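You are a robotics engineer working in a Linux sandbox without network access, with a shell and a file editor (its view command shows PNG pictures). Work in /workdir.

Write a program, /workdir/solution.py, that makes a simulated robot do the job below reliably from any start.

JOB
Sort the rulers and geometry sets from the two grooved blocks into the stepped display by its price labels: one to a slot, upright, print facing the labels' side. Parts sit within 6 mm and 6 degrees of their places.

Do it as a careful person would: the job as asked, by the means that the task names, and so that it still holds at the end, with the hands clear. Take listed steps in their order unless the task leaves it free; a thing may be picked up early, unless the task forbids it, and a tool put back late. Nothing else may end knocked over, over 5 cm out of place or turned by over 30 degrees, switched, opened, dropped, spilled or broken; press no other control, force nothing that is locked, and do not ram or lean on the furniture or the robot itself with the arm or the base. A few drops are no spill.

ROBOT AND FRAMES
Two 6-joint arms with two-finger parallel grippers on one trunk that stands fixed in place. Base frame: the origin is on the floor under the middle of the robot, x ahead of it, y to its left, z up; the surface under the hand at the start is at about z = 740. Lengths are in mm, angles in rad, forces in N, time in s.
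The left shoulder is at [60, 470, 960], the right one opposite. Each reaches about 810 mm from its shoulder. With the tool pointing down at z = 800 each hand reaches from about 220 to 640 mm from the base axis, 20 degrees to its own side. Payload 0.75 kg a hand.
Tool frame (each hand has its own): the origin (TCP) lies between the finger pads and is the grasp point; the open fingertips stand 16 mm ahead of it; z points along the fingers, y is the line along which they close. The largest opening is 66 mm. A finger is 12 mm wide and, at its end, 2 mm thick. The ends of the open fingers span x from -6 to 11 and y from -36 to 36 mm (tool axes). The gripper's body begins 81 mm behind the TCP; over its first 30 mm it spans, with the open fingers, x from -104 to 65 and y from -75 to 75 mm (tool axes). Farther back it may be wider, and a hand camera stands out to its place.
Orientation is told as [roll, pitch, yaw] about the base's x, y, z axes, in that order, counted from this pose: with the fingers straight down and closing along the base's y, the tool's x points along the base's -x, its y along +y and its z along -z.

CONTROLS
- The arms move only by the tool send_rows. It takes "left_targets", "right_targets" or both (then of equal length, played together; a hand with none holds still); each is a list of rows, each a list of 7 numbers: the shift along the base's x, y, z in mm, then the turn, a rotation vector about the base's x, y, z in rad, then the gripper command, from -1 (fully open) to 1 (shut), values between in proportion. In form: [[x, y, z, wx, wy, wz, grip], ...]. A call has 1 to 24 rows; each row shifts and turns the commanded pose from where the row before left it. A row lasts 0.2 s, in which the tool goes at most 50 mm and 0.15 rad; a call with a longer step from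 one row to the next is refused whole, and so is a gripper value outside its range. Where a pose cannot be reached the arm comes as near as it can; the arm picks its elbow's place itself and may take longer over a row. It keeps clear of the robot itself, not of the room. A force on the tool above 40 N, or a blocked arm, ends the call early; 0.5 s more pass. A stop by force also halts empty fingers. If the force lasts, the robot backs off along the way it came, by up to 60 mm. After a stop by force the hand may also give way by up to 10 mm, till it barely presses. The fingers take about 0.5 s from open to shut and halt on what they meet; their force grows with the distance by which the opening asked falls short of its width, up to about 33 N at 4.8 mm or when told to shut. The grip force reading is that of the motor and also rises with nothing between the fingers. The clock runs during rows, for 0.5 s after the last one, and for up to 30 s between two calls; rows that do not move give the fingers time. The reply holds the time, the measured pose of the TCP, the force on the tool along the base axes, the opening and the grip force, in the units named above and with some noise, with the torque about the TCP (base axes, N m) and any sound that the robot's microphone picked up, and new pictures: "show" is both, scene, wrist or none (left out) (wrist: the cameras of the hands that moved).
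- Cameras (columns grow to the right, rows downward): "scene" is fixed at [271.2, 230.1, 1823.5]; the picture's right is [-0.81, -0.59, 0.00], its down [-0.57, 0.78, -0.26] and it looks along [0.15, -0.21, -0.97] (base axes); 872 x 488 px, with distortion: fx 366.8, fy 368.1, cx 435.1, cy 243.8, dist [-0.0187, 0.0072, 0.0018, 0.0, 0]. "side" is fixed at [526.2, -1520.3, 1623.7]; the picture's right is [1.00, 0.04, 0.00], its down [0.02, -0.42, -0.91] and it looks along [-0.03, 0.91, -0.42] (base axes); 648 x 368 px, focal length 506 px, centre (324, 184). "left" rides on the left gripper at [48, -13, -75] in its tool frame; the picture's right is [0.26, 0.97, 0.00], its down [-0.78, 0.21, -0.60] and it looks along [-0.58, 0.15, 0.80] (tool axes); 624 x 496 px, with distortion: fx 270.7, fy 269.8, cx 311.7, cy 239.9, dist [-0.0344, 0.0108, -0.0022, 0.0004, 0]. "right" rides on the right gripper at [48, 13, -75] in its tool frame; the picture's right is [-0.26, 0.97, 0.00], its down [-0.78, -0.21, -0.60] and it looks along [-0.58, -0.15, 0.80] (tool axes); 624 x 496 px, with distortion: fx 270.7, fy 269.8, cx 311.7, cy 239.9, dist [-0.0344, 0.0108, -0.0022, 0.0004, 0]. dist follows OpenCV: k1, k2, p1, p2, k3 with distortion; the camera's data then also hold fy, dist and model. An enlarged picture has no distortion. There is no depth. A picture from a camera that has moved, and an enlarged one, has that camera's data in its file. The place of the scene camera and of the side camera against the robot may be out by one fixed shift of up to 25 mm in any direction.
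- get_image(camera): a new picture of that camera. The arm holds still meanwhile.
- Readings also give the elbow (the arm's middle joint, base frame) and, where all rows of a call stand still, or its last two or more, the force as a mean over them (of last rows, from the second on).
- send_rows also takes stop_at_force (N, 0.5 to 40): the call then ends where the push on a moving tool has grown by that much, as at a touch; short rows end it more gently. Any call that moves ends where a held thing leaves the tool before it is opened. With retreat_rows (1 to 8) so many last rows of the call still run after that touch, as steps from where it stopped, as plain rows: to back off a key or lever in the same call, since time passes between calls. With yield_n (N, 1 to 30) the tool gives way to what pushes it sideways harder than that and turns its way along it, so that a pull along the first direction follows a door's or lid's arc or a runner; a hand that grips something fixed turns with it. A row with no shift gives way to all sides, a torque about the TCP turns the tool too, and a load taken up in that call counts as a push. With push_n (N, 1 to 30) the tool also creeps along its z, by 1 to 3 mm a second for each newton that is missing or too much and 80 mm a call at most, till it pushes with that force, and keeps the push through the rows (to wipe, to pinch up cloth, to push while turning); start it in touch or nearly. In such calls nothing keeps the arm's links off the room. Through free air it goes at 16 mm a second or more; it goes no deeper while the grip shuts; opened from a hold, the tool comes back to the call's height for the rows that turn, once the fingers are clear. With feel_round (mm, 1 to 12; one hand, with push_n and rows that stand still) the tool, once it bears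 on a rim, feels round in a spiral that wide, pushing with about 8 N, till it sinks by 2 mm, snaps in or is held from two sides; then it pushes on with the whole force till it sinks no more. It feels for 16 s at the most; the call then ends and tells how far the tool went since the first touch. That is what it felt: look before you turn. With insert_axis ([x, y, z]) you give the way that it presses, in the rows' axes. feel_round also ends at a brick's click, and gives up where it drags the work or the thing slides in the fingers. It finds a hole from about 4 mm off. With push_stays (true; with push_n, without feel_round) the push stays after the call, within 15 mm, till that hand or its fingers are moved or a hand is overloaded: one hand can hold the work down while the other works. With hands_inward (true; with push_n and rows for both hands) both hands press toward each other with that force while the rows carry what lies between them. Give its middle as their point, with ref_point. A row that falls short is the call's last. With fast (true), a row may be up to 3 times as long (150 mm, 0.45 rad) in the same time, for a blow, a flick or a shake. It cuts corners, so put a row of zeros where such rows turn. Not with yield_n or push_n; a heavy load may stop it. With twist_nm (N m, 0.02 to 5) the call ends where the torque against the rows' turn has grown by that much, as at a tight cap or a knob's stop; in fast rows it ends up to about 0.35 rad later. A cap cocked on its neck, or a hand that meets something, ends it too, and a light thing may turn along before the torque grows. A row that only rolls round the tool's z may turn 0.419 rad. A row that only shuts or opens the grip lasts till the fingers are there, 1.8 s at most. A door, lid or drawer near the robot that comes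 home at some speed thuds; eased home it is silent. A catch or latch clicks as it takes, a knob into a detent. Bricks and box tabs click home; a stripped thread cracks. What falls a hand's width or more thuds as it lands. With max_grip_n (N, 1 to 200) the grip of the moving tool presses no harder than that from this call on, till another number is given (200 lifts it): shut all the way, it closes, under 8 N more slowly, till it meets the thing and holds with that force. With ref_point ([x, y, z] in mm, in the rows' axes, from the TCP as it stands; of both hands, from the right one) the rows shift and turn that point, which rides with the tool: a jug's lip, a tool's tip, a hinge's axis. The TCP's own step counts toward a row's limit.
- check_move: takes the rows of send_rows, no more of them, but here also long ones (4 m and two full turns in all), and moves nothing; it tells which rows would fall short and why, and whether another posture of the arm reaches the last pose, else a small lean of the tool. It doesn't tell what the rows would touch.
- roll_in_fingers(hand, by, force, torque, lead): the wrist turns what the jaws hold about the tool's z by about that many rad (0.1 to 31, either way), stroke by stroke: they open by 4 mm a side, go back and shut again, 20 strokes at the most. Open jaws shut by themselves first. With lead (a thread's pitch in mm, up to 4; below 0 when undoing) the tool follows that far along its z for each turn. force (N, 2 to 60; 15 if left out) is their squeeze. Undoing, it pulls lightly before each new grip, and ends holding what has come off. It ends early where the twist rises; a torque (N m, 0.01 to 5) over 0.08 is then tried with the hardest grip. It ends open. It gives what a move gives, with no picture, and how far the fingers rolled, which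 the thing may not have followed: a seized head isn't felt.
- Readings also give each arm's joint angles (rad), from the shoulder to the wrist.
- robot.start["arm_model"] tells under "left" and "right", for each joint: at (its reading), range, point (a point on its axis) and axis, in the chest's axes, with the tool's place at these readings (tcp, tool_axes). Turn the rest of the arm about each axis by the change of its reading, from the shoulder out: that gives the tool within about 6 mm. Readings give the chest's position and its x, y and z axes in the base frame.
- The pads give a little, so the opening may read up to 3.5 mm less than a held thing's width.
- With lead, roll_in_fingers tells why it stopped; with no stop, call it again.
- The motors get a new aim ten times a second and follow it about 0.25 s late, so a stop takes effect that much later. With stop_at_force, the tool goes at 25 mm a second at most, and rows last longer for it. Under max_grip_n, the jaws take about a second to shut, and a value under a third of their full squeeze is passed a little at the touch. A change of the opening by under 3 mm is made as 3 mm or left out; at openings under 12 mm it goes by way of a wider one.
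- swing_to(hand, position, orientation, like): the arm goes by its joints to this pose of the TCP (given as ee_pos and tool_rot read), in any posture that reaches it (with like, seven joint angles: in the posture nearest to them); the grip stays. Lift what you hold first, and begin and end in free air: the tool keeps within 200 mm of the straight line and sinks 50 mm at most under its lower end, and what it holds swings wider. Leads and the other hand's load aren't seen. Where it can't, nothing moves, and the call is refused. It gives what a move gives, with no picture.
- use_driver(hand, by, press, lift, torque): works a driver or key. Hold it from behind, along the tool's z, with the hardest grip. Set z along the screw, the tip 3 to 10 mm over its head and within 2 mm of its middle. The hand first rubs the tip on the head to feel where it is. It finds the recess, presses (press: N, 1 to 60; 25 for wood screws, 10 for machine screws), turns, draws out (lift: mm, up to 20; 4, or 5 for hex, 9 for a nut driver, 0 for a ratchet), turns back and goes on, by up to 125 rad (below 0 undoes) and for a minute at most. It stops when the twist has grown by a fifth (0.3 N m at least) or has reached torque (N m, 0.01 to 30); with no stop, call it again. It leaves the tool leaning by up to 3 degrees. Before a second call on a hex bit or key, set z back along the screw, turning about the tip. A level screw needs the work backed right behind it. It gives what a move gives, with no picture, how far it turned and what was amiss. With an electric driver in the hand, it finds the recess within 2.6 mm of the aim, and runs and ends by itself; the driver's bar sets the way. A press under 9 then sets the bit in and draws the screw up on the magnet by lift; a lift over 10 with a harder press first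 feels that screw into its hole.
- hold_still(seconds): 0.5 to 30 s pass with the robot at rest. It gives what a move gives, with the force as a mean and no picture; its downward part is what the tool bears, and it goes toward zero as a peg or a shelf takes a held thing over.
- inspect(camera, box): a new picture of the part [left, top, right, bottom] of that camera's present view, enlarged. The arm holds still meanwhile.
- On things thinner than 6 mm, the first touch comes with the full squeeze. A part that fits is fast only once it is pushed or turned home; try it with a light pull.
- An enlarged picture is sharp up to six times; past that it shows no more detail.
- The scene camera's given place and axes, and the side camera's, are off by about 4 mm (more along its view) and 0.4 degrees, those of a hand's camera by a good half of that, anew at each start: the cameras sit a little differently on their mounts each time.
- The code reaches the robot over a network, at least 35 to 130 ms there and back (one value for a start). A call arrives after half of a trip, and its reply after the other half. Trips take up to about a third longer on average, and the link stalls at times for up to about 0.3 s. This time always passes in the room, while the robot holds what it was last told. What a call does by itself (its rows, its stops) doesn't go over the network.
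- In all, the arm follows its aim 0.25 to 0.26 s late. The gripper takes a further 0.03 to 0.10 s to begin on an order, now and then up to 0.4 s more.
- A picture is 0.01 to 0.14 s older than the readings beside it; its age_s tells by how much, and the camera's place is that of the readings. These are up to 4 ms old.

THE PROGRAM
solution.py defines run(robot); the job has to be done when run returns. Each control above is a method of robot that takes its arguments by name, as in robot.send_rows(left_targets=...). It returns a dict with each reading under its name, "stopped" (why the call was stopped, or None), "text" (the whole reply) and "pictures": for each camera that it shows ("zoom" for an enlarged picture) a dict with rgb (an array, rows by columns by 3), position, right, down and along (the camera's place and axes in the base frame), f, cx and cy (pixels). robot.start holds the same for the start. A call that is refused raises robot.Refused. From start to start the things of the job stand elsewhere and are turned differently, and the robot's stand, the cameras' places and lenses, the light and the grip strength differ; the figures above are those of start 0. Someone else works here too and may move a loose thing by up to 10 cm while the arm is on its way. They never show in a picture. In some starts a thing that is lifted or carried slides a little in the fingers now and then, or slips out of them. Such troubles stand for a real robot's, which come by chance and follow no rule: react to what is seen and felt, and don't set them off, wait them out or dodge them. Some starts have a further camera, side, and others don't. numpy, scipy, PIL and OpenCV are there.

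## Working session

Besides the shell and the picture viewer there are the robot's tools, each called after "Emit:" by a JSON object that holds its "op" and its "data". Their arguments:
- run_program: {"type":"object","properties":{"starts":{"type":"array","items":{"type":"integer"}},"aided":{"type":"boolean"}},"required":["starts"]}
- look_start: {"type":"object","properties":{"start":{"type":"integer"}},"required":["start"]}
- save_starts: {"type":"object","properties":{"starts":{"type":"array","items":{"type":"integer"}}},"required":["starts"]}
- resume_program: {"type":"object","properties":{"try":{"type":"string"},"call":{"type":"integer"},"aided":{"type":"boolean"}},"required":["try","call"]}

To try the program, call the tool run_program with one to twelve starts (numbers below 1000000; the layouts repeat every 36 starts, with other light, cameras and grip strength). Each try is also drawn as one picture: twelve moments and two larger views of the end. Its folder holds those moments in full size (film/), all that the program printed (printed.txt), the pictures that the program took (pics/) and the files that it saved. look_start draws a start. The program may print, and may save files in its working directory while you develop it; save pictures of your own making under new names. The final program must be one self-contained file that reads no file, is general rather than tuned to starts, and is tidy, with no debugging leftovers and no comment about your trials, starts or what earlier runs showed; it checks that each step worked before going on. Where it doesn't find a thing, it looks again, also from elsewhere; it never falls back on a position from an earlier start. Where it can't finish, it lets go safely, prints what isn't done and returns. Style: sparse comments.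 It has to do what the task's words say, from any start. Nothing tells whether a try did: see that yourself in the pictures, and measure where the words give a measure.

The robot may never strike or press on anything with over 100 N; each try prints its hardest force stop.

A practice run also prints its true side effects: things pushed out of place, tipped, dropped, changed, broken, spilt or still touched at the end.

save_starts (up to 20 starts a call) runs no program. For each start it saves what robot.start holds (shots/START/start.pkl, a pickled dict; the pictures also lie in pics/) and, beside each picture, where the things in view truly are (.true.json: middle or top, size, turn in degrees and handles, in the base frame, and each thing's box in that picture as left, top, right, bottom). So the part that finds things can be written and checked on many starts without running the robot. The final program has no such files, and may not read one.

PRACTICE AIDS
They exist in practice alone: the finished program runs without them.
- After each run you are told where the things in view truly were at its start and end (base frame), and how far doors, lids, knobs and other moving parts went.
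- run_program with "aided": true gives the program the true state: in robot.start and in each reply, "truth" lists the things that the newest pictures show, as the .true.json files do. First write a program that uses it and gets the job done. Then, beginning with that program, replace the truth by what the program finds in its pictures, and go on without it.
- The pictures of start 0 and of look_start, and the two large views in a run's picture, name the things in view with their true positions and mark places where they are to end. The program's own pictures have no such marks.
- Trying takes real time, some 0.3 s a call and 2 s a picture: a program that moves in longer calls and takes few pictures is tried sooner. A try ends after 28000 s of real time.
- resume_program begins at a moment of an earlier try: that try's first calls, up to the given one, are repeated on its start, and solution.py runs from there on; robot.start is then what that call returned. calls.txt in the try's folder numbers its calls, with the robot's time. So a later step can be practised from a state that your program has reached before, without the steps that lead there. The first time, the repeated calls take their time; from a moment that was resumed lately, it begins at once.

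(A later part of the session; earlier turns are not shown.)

```bash
cd /workdir; ls; ls dev; cat dev/p1_geom.py
```

```text
dev
lay.py
pics
runs
shots
solution.py
start0
v
__pycache__
base0.py
cam.py
fitblock.py
fitgeo.py
lib.py
m.py
mock0.py
p1_geom.py
p2_vision.py
p3_motion.py
p4_world.py
reach.py
rec.py
t1.py
t10.py
t11.py
t12.py
t2.py
t3.py
t4.py
t5.py
t6.py
t7.py
t8.py
t9.py
"""Sorts rulers and geometry sets from two grooved blocks into the stepped display."""
import itertools
from dataclasses import dataclass, field

import cv2
import numpy as np
from scipy.ndimage import gaussian_filter1d
from scipy.optimize import least_squares
from scipy.spatial.transform import Rotation

# ---------------------------------------------------------------- the things

TABLE = 740.0
UP = np.array([0.0, 0.0, 1.0])

# An item's frame: origin in the middle of its foot, z up, print toward -y.
SIZES = {'long ruler': (38, 3, 236), 'short ruler': (36, 3, 186),
         'violet ruler': (40, 3, 198), 'geometry set': (94, 4, 212)}

# The display's frame: origin under its middle, labels toward -y.
DISPLAY_HALF = (180.0, 84.0)
STEP_Y = (-63.0, -21.0, 21.0, 63.0)
STEP_Z = (52.0, 67.0, 82.0, 97.0)
COLUMNS = ((-140.0, 22.0, 4.0), (-64.0, 21.0, 4.0), (12.0, 23.0, 4.0), (116.0, 50.0, 4.7))
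SLOTS = [(c, r) for c in range(4) for r in range(4) if r > 0 or c < 2]
SLOT_DEPTH = 36.0

BLOCK_HALF = (95.0, 100.0)
BLOCK_TOP = 45.0
GROOVE_Y = (-78.0, -26.0, 26.0, 78.0)
GROOVE_HALF = (87.0, 3.0)
GROOVE_DEPTH = 36.0

# ---------------------------------------------------------------- poses


def unit(v):
    v = np.asarray(v, float)
    return v / np.linalg.norm(v, axis=-1, keepdims=True)


def about(axis, angle):
    angle = np.asarray(angle, float)
    i, j = (axis + 1) % 3, (axis + 2) % 3
    R = np.zeros(angle.shape + (3, 3))
    R[..., axis, axis] = 1
    R[..., i, i] = R[..., j, j] = np.cos(angle)
    R[..., j, i] = np.sin(angle)
    R[..., i, j] = -R[..., j, i]
    return R


def turn(vector):
    return Rotation.from_rotvec(vector).as_matrix()


def turn_vector(R):
    return Rotation.from_matrix(R).as_rotvec()


def pose(p=(0, 0, 0), R=np.eye(3)):
    p, R = np.asarray(p, float), np.asarray(R, float)
    T = np.zeros(np.broadcast_shapes(p.shape[:-1], R.shape[:-2]) + (4, 4))
    T[..., :3, :3], T[..., :3, 3], T[..., 3, 3] = R, p, 1
    return T


def inverse(T):
    R = np.swapaxes(T[..., :3, :3], -1, -2)
    return pose(-(R @ T[..., :3, 3:])[..., 0], R)


def apply(T, points):
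    points = np.asarray(points, float)
    shift = T[..., :3, 3] if points.ndim == 1 else T[..., None, :3, 3]
    return points @ np.swapaxes(T[..., :3, :3], -1, -2) + shift


def shifted(T, shift):
    return pose(T[..., :3, 3] + shift, T[..., :3, :3])


def nudged(T, x):
    return T @ pose(x[:3], turn(x[3:6]))


def on_table(x, y, yaw):
    return pose([x, y, TABLE], about(2, yaw))


def yaw_of(T):
    return np.arctan2(T[1, 0], T[0, 0])


def gap(A, B):
    return np.linalg.norm(A[:3, 3] - B[:3, 3]), np.linalg.norm(turn_vector(A[:3, :3] @ B[:3, :3].T))


def between(A, B, fractions):
    f = np.asarray(fractions, float)[:, None]
    R = turn(f * turn_vector(B[:3, :3] @ A[:3, :3].T)) @ A[:3, :3]
    return pose(A[:3, 3] + f * (B[:3, 3] - A[:3, 3]), R)


def slot_mouth(slot):
    return np.array([COLUMNS[slot[0]][0], STEP_Y[slot[1]], STEP_Z[slot[1]]])


# ---------------------------------------------------------------- the arms

HANDS = ('left', 'right')
SIDE = {'left': 1.0, 'right': -1.0}
OTHER = {'left': 'right', 'right': 'left'}
TOOL_DOWN = np.diag([-1.0, 1.0, -1.0])
UPPER_ARM = np.array([59.55, 0.0, 300.0])
FOREARM, HAND_LENGTH = 300.0, 199.75
# The wrist always stays bent the same way, so that each pose has one posture.
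LOW = np.array([-1.75, -1.3, 0.25, -2.95, 0.22, -2.95])
HIGH = np.array([1.75, 1.18, 2.75, 2.95, 2.1, 2.95])


def shoulder(hand):
    return np.array([60.0, 470.0 * SIDE[hand], 960.0])


def links(hand, q):
    s = -SIDE[hand]
    upper = about(2, s * q[..., 0]) @ about(1, q[..., 1])
    fore = upper @ about(1, q[..., 2])
    tool = fore @ about(2, s * q[..., 3]) @ about(1, q[..., 4]) @ about(2, s * q[..., 5])
    elbow = shoulder(hand) + upper @ UPPER_ARM
    wrist = elbow + FOREARM * fore[..., 2]
    return elbow, wrist, pose(wrist + HAND_LENGTH * tool[..., 2], tool)


def forward(hand, q):
    return links(hand, np.asarray(q, float))[2]


def posture(hand, T):
    """Joint angles for tool poses, and whether they lie within the limits."""
    s, upper = -SIDE[hand], np.linalg.norm(UPPER_ARM)
    w = T[..., :3, 3] - HAND_LENGTH * T[..., :3, 2] - shoulder(hand)
    azimuth, d = np.arctan2(w[..., 1], w[..., 0]), np.linalg.norm(w, axis=-1)
    crook = np.arctan2(UPPER_ARM[0], UPPER_ARM[2])
    bend = np.arccos(np.clip((d * d - upper ** 2 - FOREARM ** 2) / (2 * upper * FOREARM), -1, 1))
    lean = (np.arctan2(np.hypot(w[..., 0], w[..., 1]), w[..., 2]) - crook
            - np.arctan2(FOREARM * np.sin(bend), upper + FOREARM * np.cos(bend)))
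    M = np.swapaxes(about(2, azimuth) @ about(1, lean + bend + crook), -1, -2) @ T[..., :3, :3]
    q = np.stack([s * azimuth, lean, bend + crook, s * np.arctan2(M[..., 1, 2], M[..., 0, 2]),
                  np.arccos(np.clip(M[..., 2, 2], -1, 1)), s * np.arctan2(M[..., 2, 1], -M[..., 2, 0])], -1)
    return q, ((q >= LOW) & (q <= HIGH)).all(-1)


def stretch(hand, T):
    return np.linalg.norm(T[..., :3, 3] - HAND_LENGTH * T[..., :3, 2] - shoulder(hand), axis=-1)


def camera_mount(hand):
    s = SIDE[hand]
    u, _, v = np.linalg.svd(np.array([[0.26 * s, 0.97, 0], [-0.78, 0.21 * s, -0.6], [-0.58, 0.15 * s, 0.8]]).T)
    return pose([48, -13 * s, -75], u @ v)


# ---------------------------------------------------------------- bodies, as balls (x, y, z, radius) and boxes

FINGER = np.array([[2, 0.5, 12, 4.5], [-3, 3, 2, 5], [6, 3, 2, 5], [-6, 5.5, -10, 7], [9, 5.5, -10, 7],
                   [-9, 10, -24, 9], [13, 10, -24, 9], [-13, 14, -40, 11], [1, 14, -40, 11], [15, 14, -40, 11],
                   [-15, 16, -58, 12], [0, 16, -58, 12], [14, 16, -58, 12]], float)
GRIPPER = np.array([[2, y, -88, 22] for y in (-58, -35, -12, 12, 35, 58)]
                   + [[-12, 0, -115, 28], [0, 0, -150, 34], [0, 0, -195, 38], [-50, 0, -122, 16],
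                      [-95, 0, -114, 28], [-78, 0, -122, 28], [30, 0, -86, 14]], float)


def body_balls(hand):
    return np.vstack([GRIPPER, [[49, -13 * SIDE[hand], -78, 15]]])


def hand_balls(hand, opening):
    finger = FINGER + [0, opening / 2, 0, 0]
    return np.vstack([finger, finger * [1, -1, 1, 1], body_balls(hand)])


def item_balls(kind, T):
    width, thick, height = SIZES[kind]
    x, z = np.meshgrid(np.linspace(2 - width / 2, width / 2 - 2, 2 + width // 40),
                       np.linspace(2, height - 2, 12))
    return np.c_[apply(T, np.c_[x.ravel(), np.zeros(x.size), z.ravel()]), np.full(x.size, thick / 2 + 0.5)]


def arm_balls(hand, q, carried):
    """Centres (poses x balls x 3) and radii of an arm with the balls that ride on its tool."""
    elbow, wrist, T = links(hand, np.atleast_2d(q))
    f = np.linspace(0, 0.85, 6)[:, None]
    fore = elbow[:, None] + f * (wrist - elbow)[:, None]
    upper = shoulder(hand) + f[::2] * (elbow - shoulder(hand))[:, None]
    return (np.concatenate([apply(T, carried[:, :3]), fore, upper], 1),
            np.r_[carried[:, 3], np.full(6, 38.0), np.full(3, 62.0)])


def box(T, centre, half):
    return T @ pose(centre), np.asarray(half, float)


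def item_box(kind, T, grow=0.0):
    size = np.array(SIZES[kind], float)
    return box(T, [0, 0, size[2] / 2], size / 2 + [0, grow, 0])


def display_boxes(T):
    return [box(T, [0, y, z / 2], [DISPLAY_HALF[0], 21, z / 2]) for y, z in zip(STEP_Y, STEP_Z)]


def block_box(T):
    return box(T, [0, 0, BLOCK_TOP / 2], [*BLOCK_HALF, BLOCK_TOP / 2])


def box_gaps(centres, radii, boxes):
    """Least distance from each set of balls to each box (poses x boxes)."""
    into = inverse(np.array([b[0] for b in boxes])).astype(np.float32)
    half = np.array([b[1] for b in boxes], np.float32)
    n, m = centres.shape[:2]
    flat = centres.reshape(-1, 3).astype(np.float32)
    over = [np.abs(flat @ into[:, k, :3].T + into[:, k, 3]) - half[:, k] for k in range(3)]
    d = np.sqrt(sum(np.maximum(o, 0) ** 2 for o in over))
    return (d.reshape(n, m, -1) - radii[None, :, None].astype(np.float32)).min(1)


def ball_gaps(centres, radii, others, other_radii):
    a, b = centres.astype(np.float32), others.astype(np.float32)
    square = (a * a).sum(-1)[..., None] + (b * b).sum(-1)[..., None, :] - 2 * a @ np.swapaxes(b, -1, -2)
    return (np.sqrt(np.maximum(square, 0)) - radii[:, None] - other_radii).min((-1, -2))


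class Space:
    """What one arm, with its load, has to keep clear of."""

    def __init__(self, hand, carried, boxes, other=None):
        self.hand, self.carried, self.boxes, self.other = hand, carried, boxes, other

    def clearance(self, q):
        centres, radii = arm_balls(self.hand, q, self.carried)
        clear = box_gaps(centres[:, :-3], radii[:-3], self.boxes).min(1)
        if self.other is not None:
            clear = np.minimum(clear, ball_gaps(centres, radii, *self.other) - 8)
        n = len(self.carried)
        ahead = self.carried[:, 2] > -140
        own = ball_gaps(centres[:, :n][:, ahead], radii[:n][ahead], centres[:, n:], radii[n:])
        return np.where(own < 0, own, np.minimum(clear, own + 25))

    def clearance_at(self, T):
        q, ok = posture(self.hand, T.reshape(-1, 4, 4))
        clear = np.full(len(q), -100.0)
        if ok.any():
            clear[ok] = self.clearance(q[ok])
        return clear


# ---------------------------------------------------------------- paths

LEVER = np.array([550.0, 550.0, 450.0, 300.0, 350.0, 220.0])


def joint_line(a, b, spacing):
    n = int(np.ceil(np.linalg.norm((b - a) * LEVER) / spacing)) + 1
    return np.linspace(a, b, max(n, 2))


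def free_path(space, start, goal, margin, rng, tries=700):
    """Corners of a path in joint space, by two trees that grow toward each other."""
    def run(a, b):
        line = joint_line(a, b, 22)
        blocked = np.flatnonzero(space.clearance(line[1:]) < margin)
        return (b, True) if not len(blocked) else (line[max(blocked[0] - 1, 0)], False)

    def grow(tree, target, limit):
        nodes, parents = tree
        far = np.linalg.norm((np.array(nodes) - target) * LEVER, axis=1)
        k = int(far.argmin())
        q, whole = run(nodes[k], nodes[k] + (target - nodes[k]) * min(1, limit / max(far[k], 1e-6)))
        if not whole and np.linalg.norm((q - nodes[k]) * LEVER) < 20:
            return None, False
        nodes.append(q)
        parents.append(k)
        return q, whole

    def branch(tree):
        k, out = len(tree[0]) - 1, []
        while k >= 0:
            out.append(tree[0][k])
            k = tree[1][k]
        return out

    if run(start, goal)[1]:
        return [start, goal]
    trees = [([start], [-1]), ([goal], [-1])]
    for k in range(tries):
        a, b = trees[k % 2], trees[1 - k % 2]
        near = (start, goal, (start + goal) / 2)[rng.integers(3)]
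        target = np.clip(near + rng.normal(size=6) * rng.uniform(60, 450) / LEVER, LOW, HIGH)
        q, _ = grow(a, target, 450)
        if q is not None and grow(b, q, np.inf)[1]:
            path = branch(trees[0])[::-1] + branch(trees[1])[1:]
            break
    else:
        return None
    for _ in range(30):
        if len(path) < 3:
            break
        i, j = np.sort(rng.choice(len(path) - 1, 2, replace=False))
        a = path[i] + (path[i + 1] - path[i]) * rng.choice([0, rng.random()])
        b = path[j + 1] + (path[j] - path[j + 1]) * rng.choice([0, rng.random()])
        if run(a, b)[1]:
            path = path[:i + 1] + [a, b] + path[j + 1:]
            path = [q for k, q in enumerate(path) if k == 0 or np.abs(q - path[k - 1]).max() > 1e-6]
    return path


def way_out(space, q, margin, rng):
    """Postures that lead from a tight place to one with the given margin."""
    path, clear = [q], space.clearance(q)[0]
    floor = min(clear - 1.5, 0.6 * margin)
    while clear < margin + 1 and len(path) < 60:
        T = forward(space.hand, path[-1])
        ways = unit(np.vstack([UP, -T[:3, 2], unit(rng.normal(size=(40, 3))) + 0.2 * UP]))
        steps = np.arange(1, 11) * 7.0
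        poses = shifted(T, ways[:, None] * steps[:, None])
        qs, _ = posture(space.hand, poses)
        c = space.clearance_at(poses).reshape(len(ways), -1)
        c[np.abs(np.diff(qs, axis=1, prepend=np.broadcast_to(path[-1], (len(ways), 1, 6)))).max(-1) > 0.3] = -100
        open_so_far = np.minimum.accumulate(c, axis=1) >= floor
        gain = np.where(open_so_far, np.minimum(c, margin + 2) - 0.03 * steps, -100)
        i, j = np.unravel_index(gain.argmax(), gain.shape)
        if gain[i, j] == -100 or c[i, j] < clear + 0.3:
            break
        path.extend(qs[i, :j + 1])
        clear = c[i, j]
    return path, clear


def route(space, start, goal, rng, margin=28.0):
    """Dense postures from start to goal, or None."""
    for wanted in (margin, 0.7 * margin, 0.5 * margin):
        (head, a), (tail, b) = way_out(space, start, wanted, rng), way_out(space, goal, wanted, rng)
        middle = free_path(space, head[-1], tail[-1], min(wanted, a - 0.5, b - 0.5), rng)
        if middle is not None and min(a, b) > 4:
            corners = head[:-1] + middle + tail[-2::-1]
            return np.vstack([start] + [joint_line(p, q, 8)[1:] for p, q in zip(corners, corners[1:])])
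    return None
```

```bash
cd /workdir; cat dev/p2_vision.py; cat dev/p3_motion.py; cat dev/p4_world.py
```

```text
# ---------------------------------------------------------------- pictures


class View:
    """A picture with its camera; T may be corrected, `given` stays as reported."""

    def __init__(self, picture, balls=None):
        self.rgb = np.asarray(picture['rgb'], np.float32)
        self.given = pose(picture['position'], Rotation.from_matrix(
            np.array([picture['right'], picture['down'], picture['along']]).T).as_matrix())
        self.T = self.given
        self.f = np.array([picture['f'], picture.get('fy', picture['f'])])
        self.centre = np.array([picture['cx'], picture['cy']])
        self.dist = picture.get('dist')
        self.size = np.array(self.rgb.shape[1::-1])
        self.balls = balls
        self.grey = self.rgb.mean(2)
        self.wood = np.maximum(self.rgb[..., 0] - 0.7 * self.rgb[..., 2], 0)

    @property
    def eye(self):
        return self.T[:3, 3]

    def project(self, points, T=None):
        T = self.T if T is None else T
        c = (np.asarray(points, float) - T[:3, 3]) @ T[:3, :3]
        p = np.clip(c[..., :2] / np.maximum(c[..., 2:], 1.0), -3, 3)
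        if self.dist is not None:
            k1, k2, p1, p2, _ = self.dist
            x, y = p[..., 0], p[..., 1]
            r = x * x + y * y
            p = p * (1 + k1 * r + k2 * r * r)[..., None] + np.stack(
                [2 * p1 * x * y + p2 * (r + 2 * x * x), p1 * (r + 2 * y * y) + 2 * p2 * x * y], -1)
        return p * self.f + self.centre

    def scale(self, points):
        """Pixels to the millimetre at these points."""
        return self.f[0] / np.maximum((points - self.eye) @ self.T[:3, 2], 20)

    def inside(self, pixels, rim=3):
        return ((pixels >= rim) & (pixels <= self.size - 1 - rim)).all(-1)

    def sees(self, points, boxes=()):
        seen = self.inside(self.project(points)) & ~hidden_by_boxes(self.eye, points, boxes)
        return seen if self.balls is None else seen & ~hidden_by_balls(self.eye, points, *self.balls)

    def flat(self, image, T, xs, ys):
        """The plane z = 0 of the frame T as a picture, and where it was in view."""
        x, y = np.meshgrid(xs, ys)
        pixels = self.project(apply(T, np.dstack([x, y, 0 * x])))
        return sample(image, pixels), self.inside(pixels, 0)


def sample(image, pixels):
    p = pixels.astype(np.float32).reshape(-1, pixels.shape[-2], 2)
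    out = [cv2.remap(image, p[k:k + 30000], None, cv2.INTER_LINEAR, borderMode=cv2.BORDER_REPLICATE)
           for k in range(0, len(p), 30000)]
    return np.concatenate(out).reshape(pixels.shape[:-1] + image.shape[2:])


def blur(image, sigma):
    return cv2.GaussianBlur(image, (0, 0), sigma)


def hidden_by_boxes(eye, points, boxes):
    hidden = np.zeros(len(points), bool)
    for T, half in boxes:
        into = inverse(T)
        a = apply(into, eye)
        d = apply(into, points) - a + 1e-9
        t0, t1 = (-half - a) / d, (half - a) / d
        enter, leave = np.minimum(t0, t1).max(1), np.maximum(t0, t1).min(1)
        hidden |= (enter < leave) & (leave > 0) & (enter < 1 - 3 / np.linalg.norm(d, axis=1))
    return hidden


def hidden_by_balls(eye, points, centres, radii):
    d, c = points - eye, centres - eye
    length = np.linalg.norm(d, axis=1)[:, None]
    along = np.clip((d / length) @ c.T, 0, length)
    away = (c * c).sum(1)
    miss = away - 2 * along * ((d / length) @ c.T) + along ** 2
    return ((miss < radii ** 2) & (away > (radii + 3) ** 2)).any(1)


# ---------------------------------------------------------------- the display and the blocks


def edge_points(a, b, bright, face, spacing):
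    """Rows of: point, way to the brighter side, way along, a face that has to be in view."""
    a, b = np.array(a, float), np.array(b, float)
    n = max(2, int(np.linalg.norm(b - a) / spacing))
    return [[*(a + (b - a) * (k + 0.5) / n), *bright, *unit(b - a), *face] for k in range(n)]


def opening_points(x, y, z, length, width, spacing):
    rows = []
    for s in (-1, 1):
        rows += edge_points([x - length + 2, y + s * width, z], [x + length - 2, y + s * width, z],
                            [0, s, 0], UP, spacing)
        rows += edge_points([x + s * length, y - width / 2, z], [x + s * length, y + width / 2, z],
                            [s, 0, 0], UP, width / 3.1)
    return rows


def display_edges():
    (length, depth), rows = DISPLAY_HALF, []
    for slot in SLOTS:
        rows += opening_points(*slot_mouth(slot), *COLUMNS[slot[0]][1:], 7)
    for y, z in zip(STEP_Y, STEP_Z):
        for s in (-1, 1):
            rows += edge_points([s * length, y - 17, z], [s * length, y + 17, z], [-s, 0, 0], UP, 8)
        rows += edge_points([-length, y - 21, z], [length, y - 21, z], [0, 1, 0], UP if y < -50 else [0, -1, 0], 24)
    return np.array(rows + edge_points([-length, depth, z], [length, depth, z], [0, -1, 0], UP, 16))


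def block_edges():
    (a, b), rows = BLOCK_HALF, []
    for y in GROOVE_Y:
        rows += opening_points(0, y, BLOCK_TOP, *GROOVE_HALF, 9)
    for s in (-1, 1):
        rows += edge_points([-a, s * b, BLOCK_TOP], [a, s * b, BLOCK_TOP], [0, -s, 0], [0, -s, 0], 8)
        rows += edge_points([s * a, -b, BLOCK_TOP], [s * a, b, BLOCK_TOP], [-s, 0, 0], [-s, 0, 0], 8)
        rows += edge_points([-a, s * b, 0], [a, s * b, 0], UP, [0, s, 0], 16)
        rows += edge_points([s * a, -b, 0], [s * a, b, 0], UP, [s, 0, 0], 16)
    return np.array(rows)


EDGES = {'display': display_edges(), 'block': block_edges()}


def solid_boxes(shape, T):
    return display_boxes(T) if shape == 'display' else [block_box(T)]


def visible_edges(view, shape, T, boxes=()):
    rows = EDGES[shape]
    points = apply(T, rows[:, :3])
    bright, along, face = (rows[:, k:k + 3] @ T[:3, :3].T for k in (3, 6, 9))
    seen = (((view.eye - points) * face).sum(1) > 0) & view.sees(points, [*solid_boxes(shape, T), *boxes])
    return points[seen], bright[seen], along[seen]


def edge_image(view, shape):
    return view.grey if shape == 'display' else view.wood


def contrast(view, shape, points, bright, shifts, rolls=(0.0,)):
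    """How well the edges fit when shifted (in the room) and rolled about the line of sight."""
    middle = points.mean(0)
    image = np.log(blur(edge_image(view, shape), max(0.7, view.scale(middle))) + 12)
    moves = view.project(middle + shifts) - view.project(middle)
    scores = []
    for roll in rolls:
        R = turn(unit(middle - view.eye) * roll)
        light, dark = (sample(image, view.project((points + s * bright - middle) @ R.T + middle) + moves[:, None])
                       for s in (3, -3))
        scores.append(np.clip(light - dark, -0.5, 0.5).mean(1))
    return np.array(scores)


def grid(reach, step, a, b):
    s = np.arange(-reach, reach + step / 2, step)
    return (s[:, None, None] * a + s[None, :, None] * b).reshape(-1, 3)


def find_edges(view, shape, points, bright, along, reach):
    at = view.project(points)
    tangent = unit(view.project(points + along) - at + 1e-9)
    normal = tangent[:, ::-1] * [1, -1]
    normal *= np.sign(((view.project(points + bright) - at) * normal).sum(1))[:, None]
    span = np.maximum(reach * view.scale(points), 2.0)
    t = np.linspace(-1, 1, 33)
    pixels = at[:, None] + (span[:, None] * t)[..., None] * normal[:, None]
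    image = blur(edge_image(view, shape), 0.7)
    profile = sum(sample(image, pixels + k * tangent[:, None]) for k in (-1, 0, 1)) / 3
    slope = gaussian_filter1d(profile, 1.5, axis=1, order=1, mode='nearest') * 16 / span[:, None]
    k = np.clip((slope * (1 - 0.35 * t * t)).argmax(1), 1, len(t) - 2)
    a, b, c = (slope[np.arange(len(k)), k + j] for j in (-1, 0, 1))
    offset = (t[k] + np.clip(0.5 * (a - c) / np.minimum(a - 2 * b + c, -1e-6), -1, 1) / 16) * span
    good = (b > 1.5 + 0.025 * profile.max(1)) & (np.abs(t[k]) < 0.9) & view.inside(pixels, 1).all(1)
    return at + offset[:, None] * normal, normal, good


def robust_fit(residuals, x, spread, scale, rounds=4):
    """Gauss-Newton with Cauchy weights and a prior about zero; gives x and its covariance."""
    prior = np.diag(1 / np.asarray(spread, float) ** 2)
    for _ in range(rounds):
        r = residuals(x)
        J = np.stack([(residuals(x + d) - r) / d.sum() for d in np.diag(np.asarray(spread) * 1e-4)], 1)
        w = 1 / (scale ** 2 + r ** 2)
        H = J.T @ (J * w[:, None]) + prior
        x = x - np.linalg.solve(H, J.T @ (w * r) + prior @ x)
    return x, np.linalg.inv(H)


def fit_edges(view, shape, T, placing, x, spread, boxes=(), reaches=(4, 2.5, 2, 2)):
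    """Fits x, where placing(x) moves the thing as the camera sees it; gives x, covariance, share and count."""
    for reach in reaches:
        now = placing(x) @ T
        points, bright, along = visible_edges(view, shape, now, boxes)
        if len(points) < 25:
            return x, None, 0.0, 0
        found, normal, good = find_edges(view, shape, points, bright, along, reach)
        before = apply(inverse(placing(x)), points)[good]
        scale = view.scale(points)[good]

        def residuals(y):
            return ((view.project(apply(placing(y), before)) - found[good]) * normal[good]).sum(1) / scale

        x, covariance = robust_fit(residuals, x, spread, reach / 4, 3)
    count = int((np.abs(residuals(x)) < np.maximum(0.7, 0.6 / scale)).sum())
    return x, covariance, count / len(points), count


def locate_camera(view, shape, T, reach=30.0, boxes=()):
    """Corrects view.T by a thing whose pose is known; gives the covariance of the correction, or None."""
    points, bright, _ = visible_edges(view, shape, T, boxes)
    if len(points) < 40:
        return None
    middle, start = points.mean(0), view.T
    sight = unit(middle - view.eye)
    across = unit(np.cross(sight, start[:3, 1]))
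    shifts = grid(reach, 2.0, across, np.cross(sight, across))
    rolls = np.arange(-2, 3) * 0.03 * min(1.0, reach / 25)
    keep = slice(None, None, 1 + len(points) // 220)
    score = contrast(view, shape, points[keep], bright[keep], shifts, rolls)
    score -= 0.02 * (shifts ** 2).sum(1) / reach ** 2
    r, s = np.unravel_index(score.argmax(), score.shape)
    swing = turn(np.cross(sight, shifts[s]) / np.linalg.norm(middle - view.eye)) @ turn(sight * rolls[r])
    first = np.r_[0, 0, 0, turn_vector(start[:3, :3].T @ swing.T @ start[:3, :3])]
    x, covariance, share, count = fit_edges(view, shape, T, lambda y: start @ inverse(nudged(start, y)), first,
                                            [5, 5, 5, 0.04, 0.04, 0.04], boxes)
    view.share = share, count
    if share < (0.45 if shape == 'display' else 0.3) or count < 35:
        return None
    view.T = nudged(start, x)
    return covariance


def locate_thing(view, shape, T, reach=12.0, boxes=(), lift=1.0):
    """Corrects the pose of a thing on the table; gives it with the count and the share of edges that fit."""
    points, bright, _ = visible_edges(view, shape, T, boxes)
    if len(points) < 40:
        return T, 0, 0.0
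    shifts, rolls = grid(reach, 2.0, *np.eye(3)[:2]), np.arange(-2, 3) * 0.025
    keep = slice(None, None, 1 + len(points) // 220)
    score = contrast(view, shape, points[keep], bright[keep], shifts, rolls)
    r, s = np.unravel_index(score.argmax(), score.shape)
    middle = points.mean(0)

    def placing(y):
        return pose(middle + y[:3], about(2, y[3])) @ pose(-middle)

    x, _, share, count = fit_edges(view, shape, T, placing, np.r_[shifts[s, :2], 0, -rolls[r]],
                                   [30, 30, lift, 0.2], boxes)
    return placing(x) @ T, count, share


TABLE_X, TABLE_Y = np.arange(150.0, 900, 2), np.arange(-640.0, 760, 2)


def search_display(view, lift=1.0):
    """Looks for the display anywhere on the table, by its dark slots."""
    level = TABLE + np.mean(STEP_Z)
    image, seen = view.flat(view.grey, pose([0, 0, level]), TABLE_X, TABLE_Y)
    closed = cv2.morphologyEx(blur(image, 0.6), cv2.MORPH_CLOSE, np.ones((7, 7), np.uint8))
    dark = (image < 0.65 * closed) & (closed > 0.45 * np.percentile(closed[seen], 99)) & seen
    guesses = []
    for outline in cv2.findContours(dark.astype(np.uint8), cv2.RETR_LIST, cv2.CHAIN_APPROX_NONE)[0]:
        (u, v), sides, angle = cv2.minAreaRect(outline)
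        if not (14 < max(sides) < 56 and min(sides) < 7):
            continue
        yaw = np.radians(angle) + (sides[0] < sides[1]) * np.pi / 2
        ray = np.array([TABLE_X[0] + 2 * u, TABLE_Y[0] + 2 * v, level]) - view.eye
        for slot, flip in itertools.product(SLOTS, (0, np.pi)):
            if abs(max(sides) - COLUMNS[slot[0]][1]) < 9:
                mouth = slot_mouth(slot)
                centre = view.eye + ray * (TABLE + mouth[2] - view.eye[2]) / ray[2] - about(2, yaw + flip) @ mouth
                guesses.append(on_table(*centre[:2], yaw + flip))
    if not guesses:
        return None
    spots = np.array([slot_mouth(s) + [k * COLUMNS[s[0]][1], 0, 0] for s in SLOTS for k in (-0.6, 0, 0.6)])
    pixels = np.round((apply(np.array(guesses), spots) - view.eye)
                      * ((level - view.eye[2]) / (TABLE + spots[:, 2:] - view.eye[2])) + view.eye)[..., :2]
    votes = sample(blur(dark.astype(np.float32), 1.5), (pixels - [TABLE_X[0], TABLE_Y[0]]) / 2).sum(1)
    fits = [locate_thing(view, 'display', guesses[k], 6, lift=lift) for k in np.argsort(-votes)[:6]]
    T, count, share = max(fits, key=lambda f: f[1])
    return T if count > 90 and share > 0.55 else None


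def search_blocks(view, lift=1.0):
    """Looks for the wooden blocks anywhere on the table; the better fits come first."""
    image, seen = view.flat(view.rgb, pose([0, 0, TABLE + BLOCK_TOP]), TABLE_X[::2], TABLE_Y[::2])
    wood = np.clip((image[..., 0] - image[..., 2]) / (image[..., 0] + 25) * 5 - 0.4, 0, 1) * seen
    wood = cv2.copyMakeBorder(wood.astype(np.float32), 40, 40, 40, 40, cv2.BORDER_REPLICATE)
    x, y = np.meshgrid(*[np.arange(-160.0, 161, 4)] * 2)
    yaws, maps = np.radians(np.arange(0, 90, 4)), []
    for yaw in yaws:
        out = np.maximum(np.abs(x * np.cos(yaw) + y * np.sin(yaw)), np.abs(y * np.cos(yaw) - x * np.sin(yaw)))
        pattern = (out < 97) / (out < 97).sum() - 0.8 * ((out > 108) & (out < 125)) / ((out > 108) & (out < 125)).sum()
        maps.append(cv2.matchTemplate(wood, pattern.astype(np.float32), cv2.TM_CCORR))
    maps, found = np.array(maps), []
    for _ in range(4):
        k, v, u = np.unravel_index(maps.argmax(), maps.shape)
        if maps[k, v, u] < 0.15:
            break
        fits = [locate_thing(view, 'block', on_table(TABLE_X[2 * u], TABLE_Y[2 * v], yaws[k] + extra), 30, lift=lift)
                for extra in (-0.1, 0, 0.1, np.pi / 2 - 0.1, np.pi / 2, np.pi / 2 + 0.1)]
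        T, count, share = max(fits, key=lambda f: f[1])
        if count > 50 and share > 0.35:
            found.append((count, T))
        maps[:, max(v - 42, 0):v + 42, max(u - 42, 0):u + 42] = -1
    return [T for _, T in sorted(found, key=lambda f: -f[0])]


# ---------------------------------------------------------------- moving an arm


class Trouble(Exception):
    """A step did not work."""


class Arm:
    def __init__(self, robot, hand):
        self.robot, self.hand, self.grip = robot, hand, -1.0
        self.read(robot.start)
        self.aim = self.reading

    def read(self, reply):
        rot = Rotation.from_euler('xyz', reply[self.hand + '_tool_rot']).as_matrix()
        self.reading = pose(reply[self.hand + '_ee_pos'], rot @ TOOL_DOWN)
        self.q = posture(self.hand, self.reading)[0]
        self.opening = reply[self.hand + '_opening']
        self.force = np.array(reply[self.hand + '_force'])

    def send(self, aims, **options):
        rows = []
        for T in aims:
            step = np.r_[T[:3, 3] - self.aim[:3, 3], turn_vector(T[:3, :3] @ self.aim[:3, :3].T)]
            n = 1 + int(max(np.linalg.norm(step[:3]) / 49, np.linalg.norm(step[3:]) / 0.147))
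            rows += [[*(step / n), self.grip]] * n
            self.aim = T
        for k in range(0, len(rows), 24):
            reply = self.robot.send_rows(**{self.hand + '_targets': np.array(rows[k:k + 24]).tolist()}, **options)
            self.read(reply)
        return reply
# ---------------------------------------------------------------- the room


def room_boxes(display, blocks):
    """The table, the robot's stand, and bounds that keep the hands near the things."""
    here = np.eye(4)
    far = apply(display, [[a * DISPLAY_HALF[0], b * DISPLAY_HALF[1], 0] for a in (-1, 1) for b in (-1, 1)])[:, 0].max()
    left = max([600.0] + [T[1, 3] + 235 for T in blocks])
    behind = pose([max(far + 15, 620), 0, TABLE], about(1, 0.28))
    return [box(here, [720, 0, TABLE - 200], [500, 1500, 200]), box(here, [-10, 0, 640], [195, 620, 200]),
            box(here, [-200, 0, 1300], [45, 45, 600]), box(here, [0, left + 200, 1200], [1500, 200, 600]),
            box(here, [600, -1000, 800], [500, 280, 200]), box(here, [500, 0, 1700], [900, 1500, 200]),
            box(here, [1100, 0, 1200], [200, 1500, 600]), box(behind, [100, display[1, 3], 150], [100, 330, 150])]


def looking(hand, eyes, target, rolls, lift=0.34):
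    """Tool poses whose camera shows the target from these places, above the fingers."""
    sight = unit(target - eyes)
    across = unit(np.cross(sight, UP + 1e-6))
    R = np.stack([across, np.cross(sight, across), sight], -1) @ about(2, rolls) @ about(0, -np.asarray(lift))
    return pose(eyes, R) @ inverse(camera_mount(hand))
```

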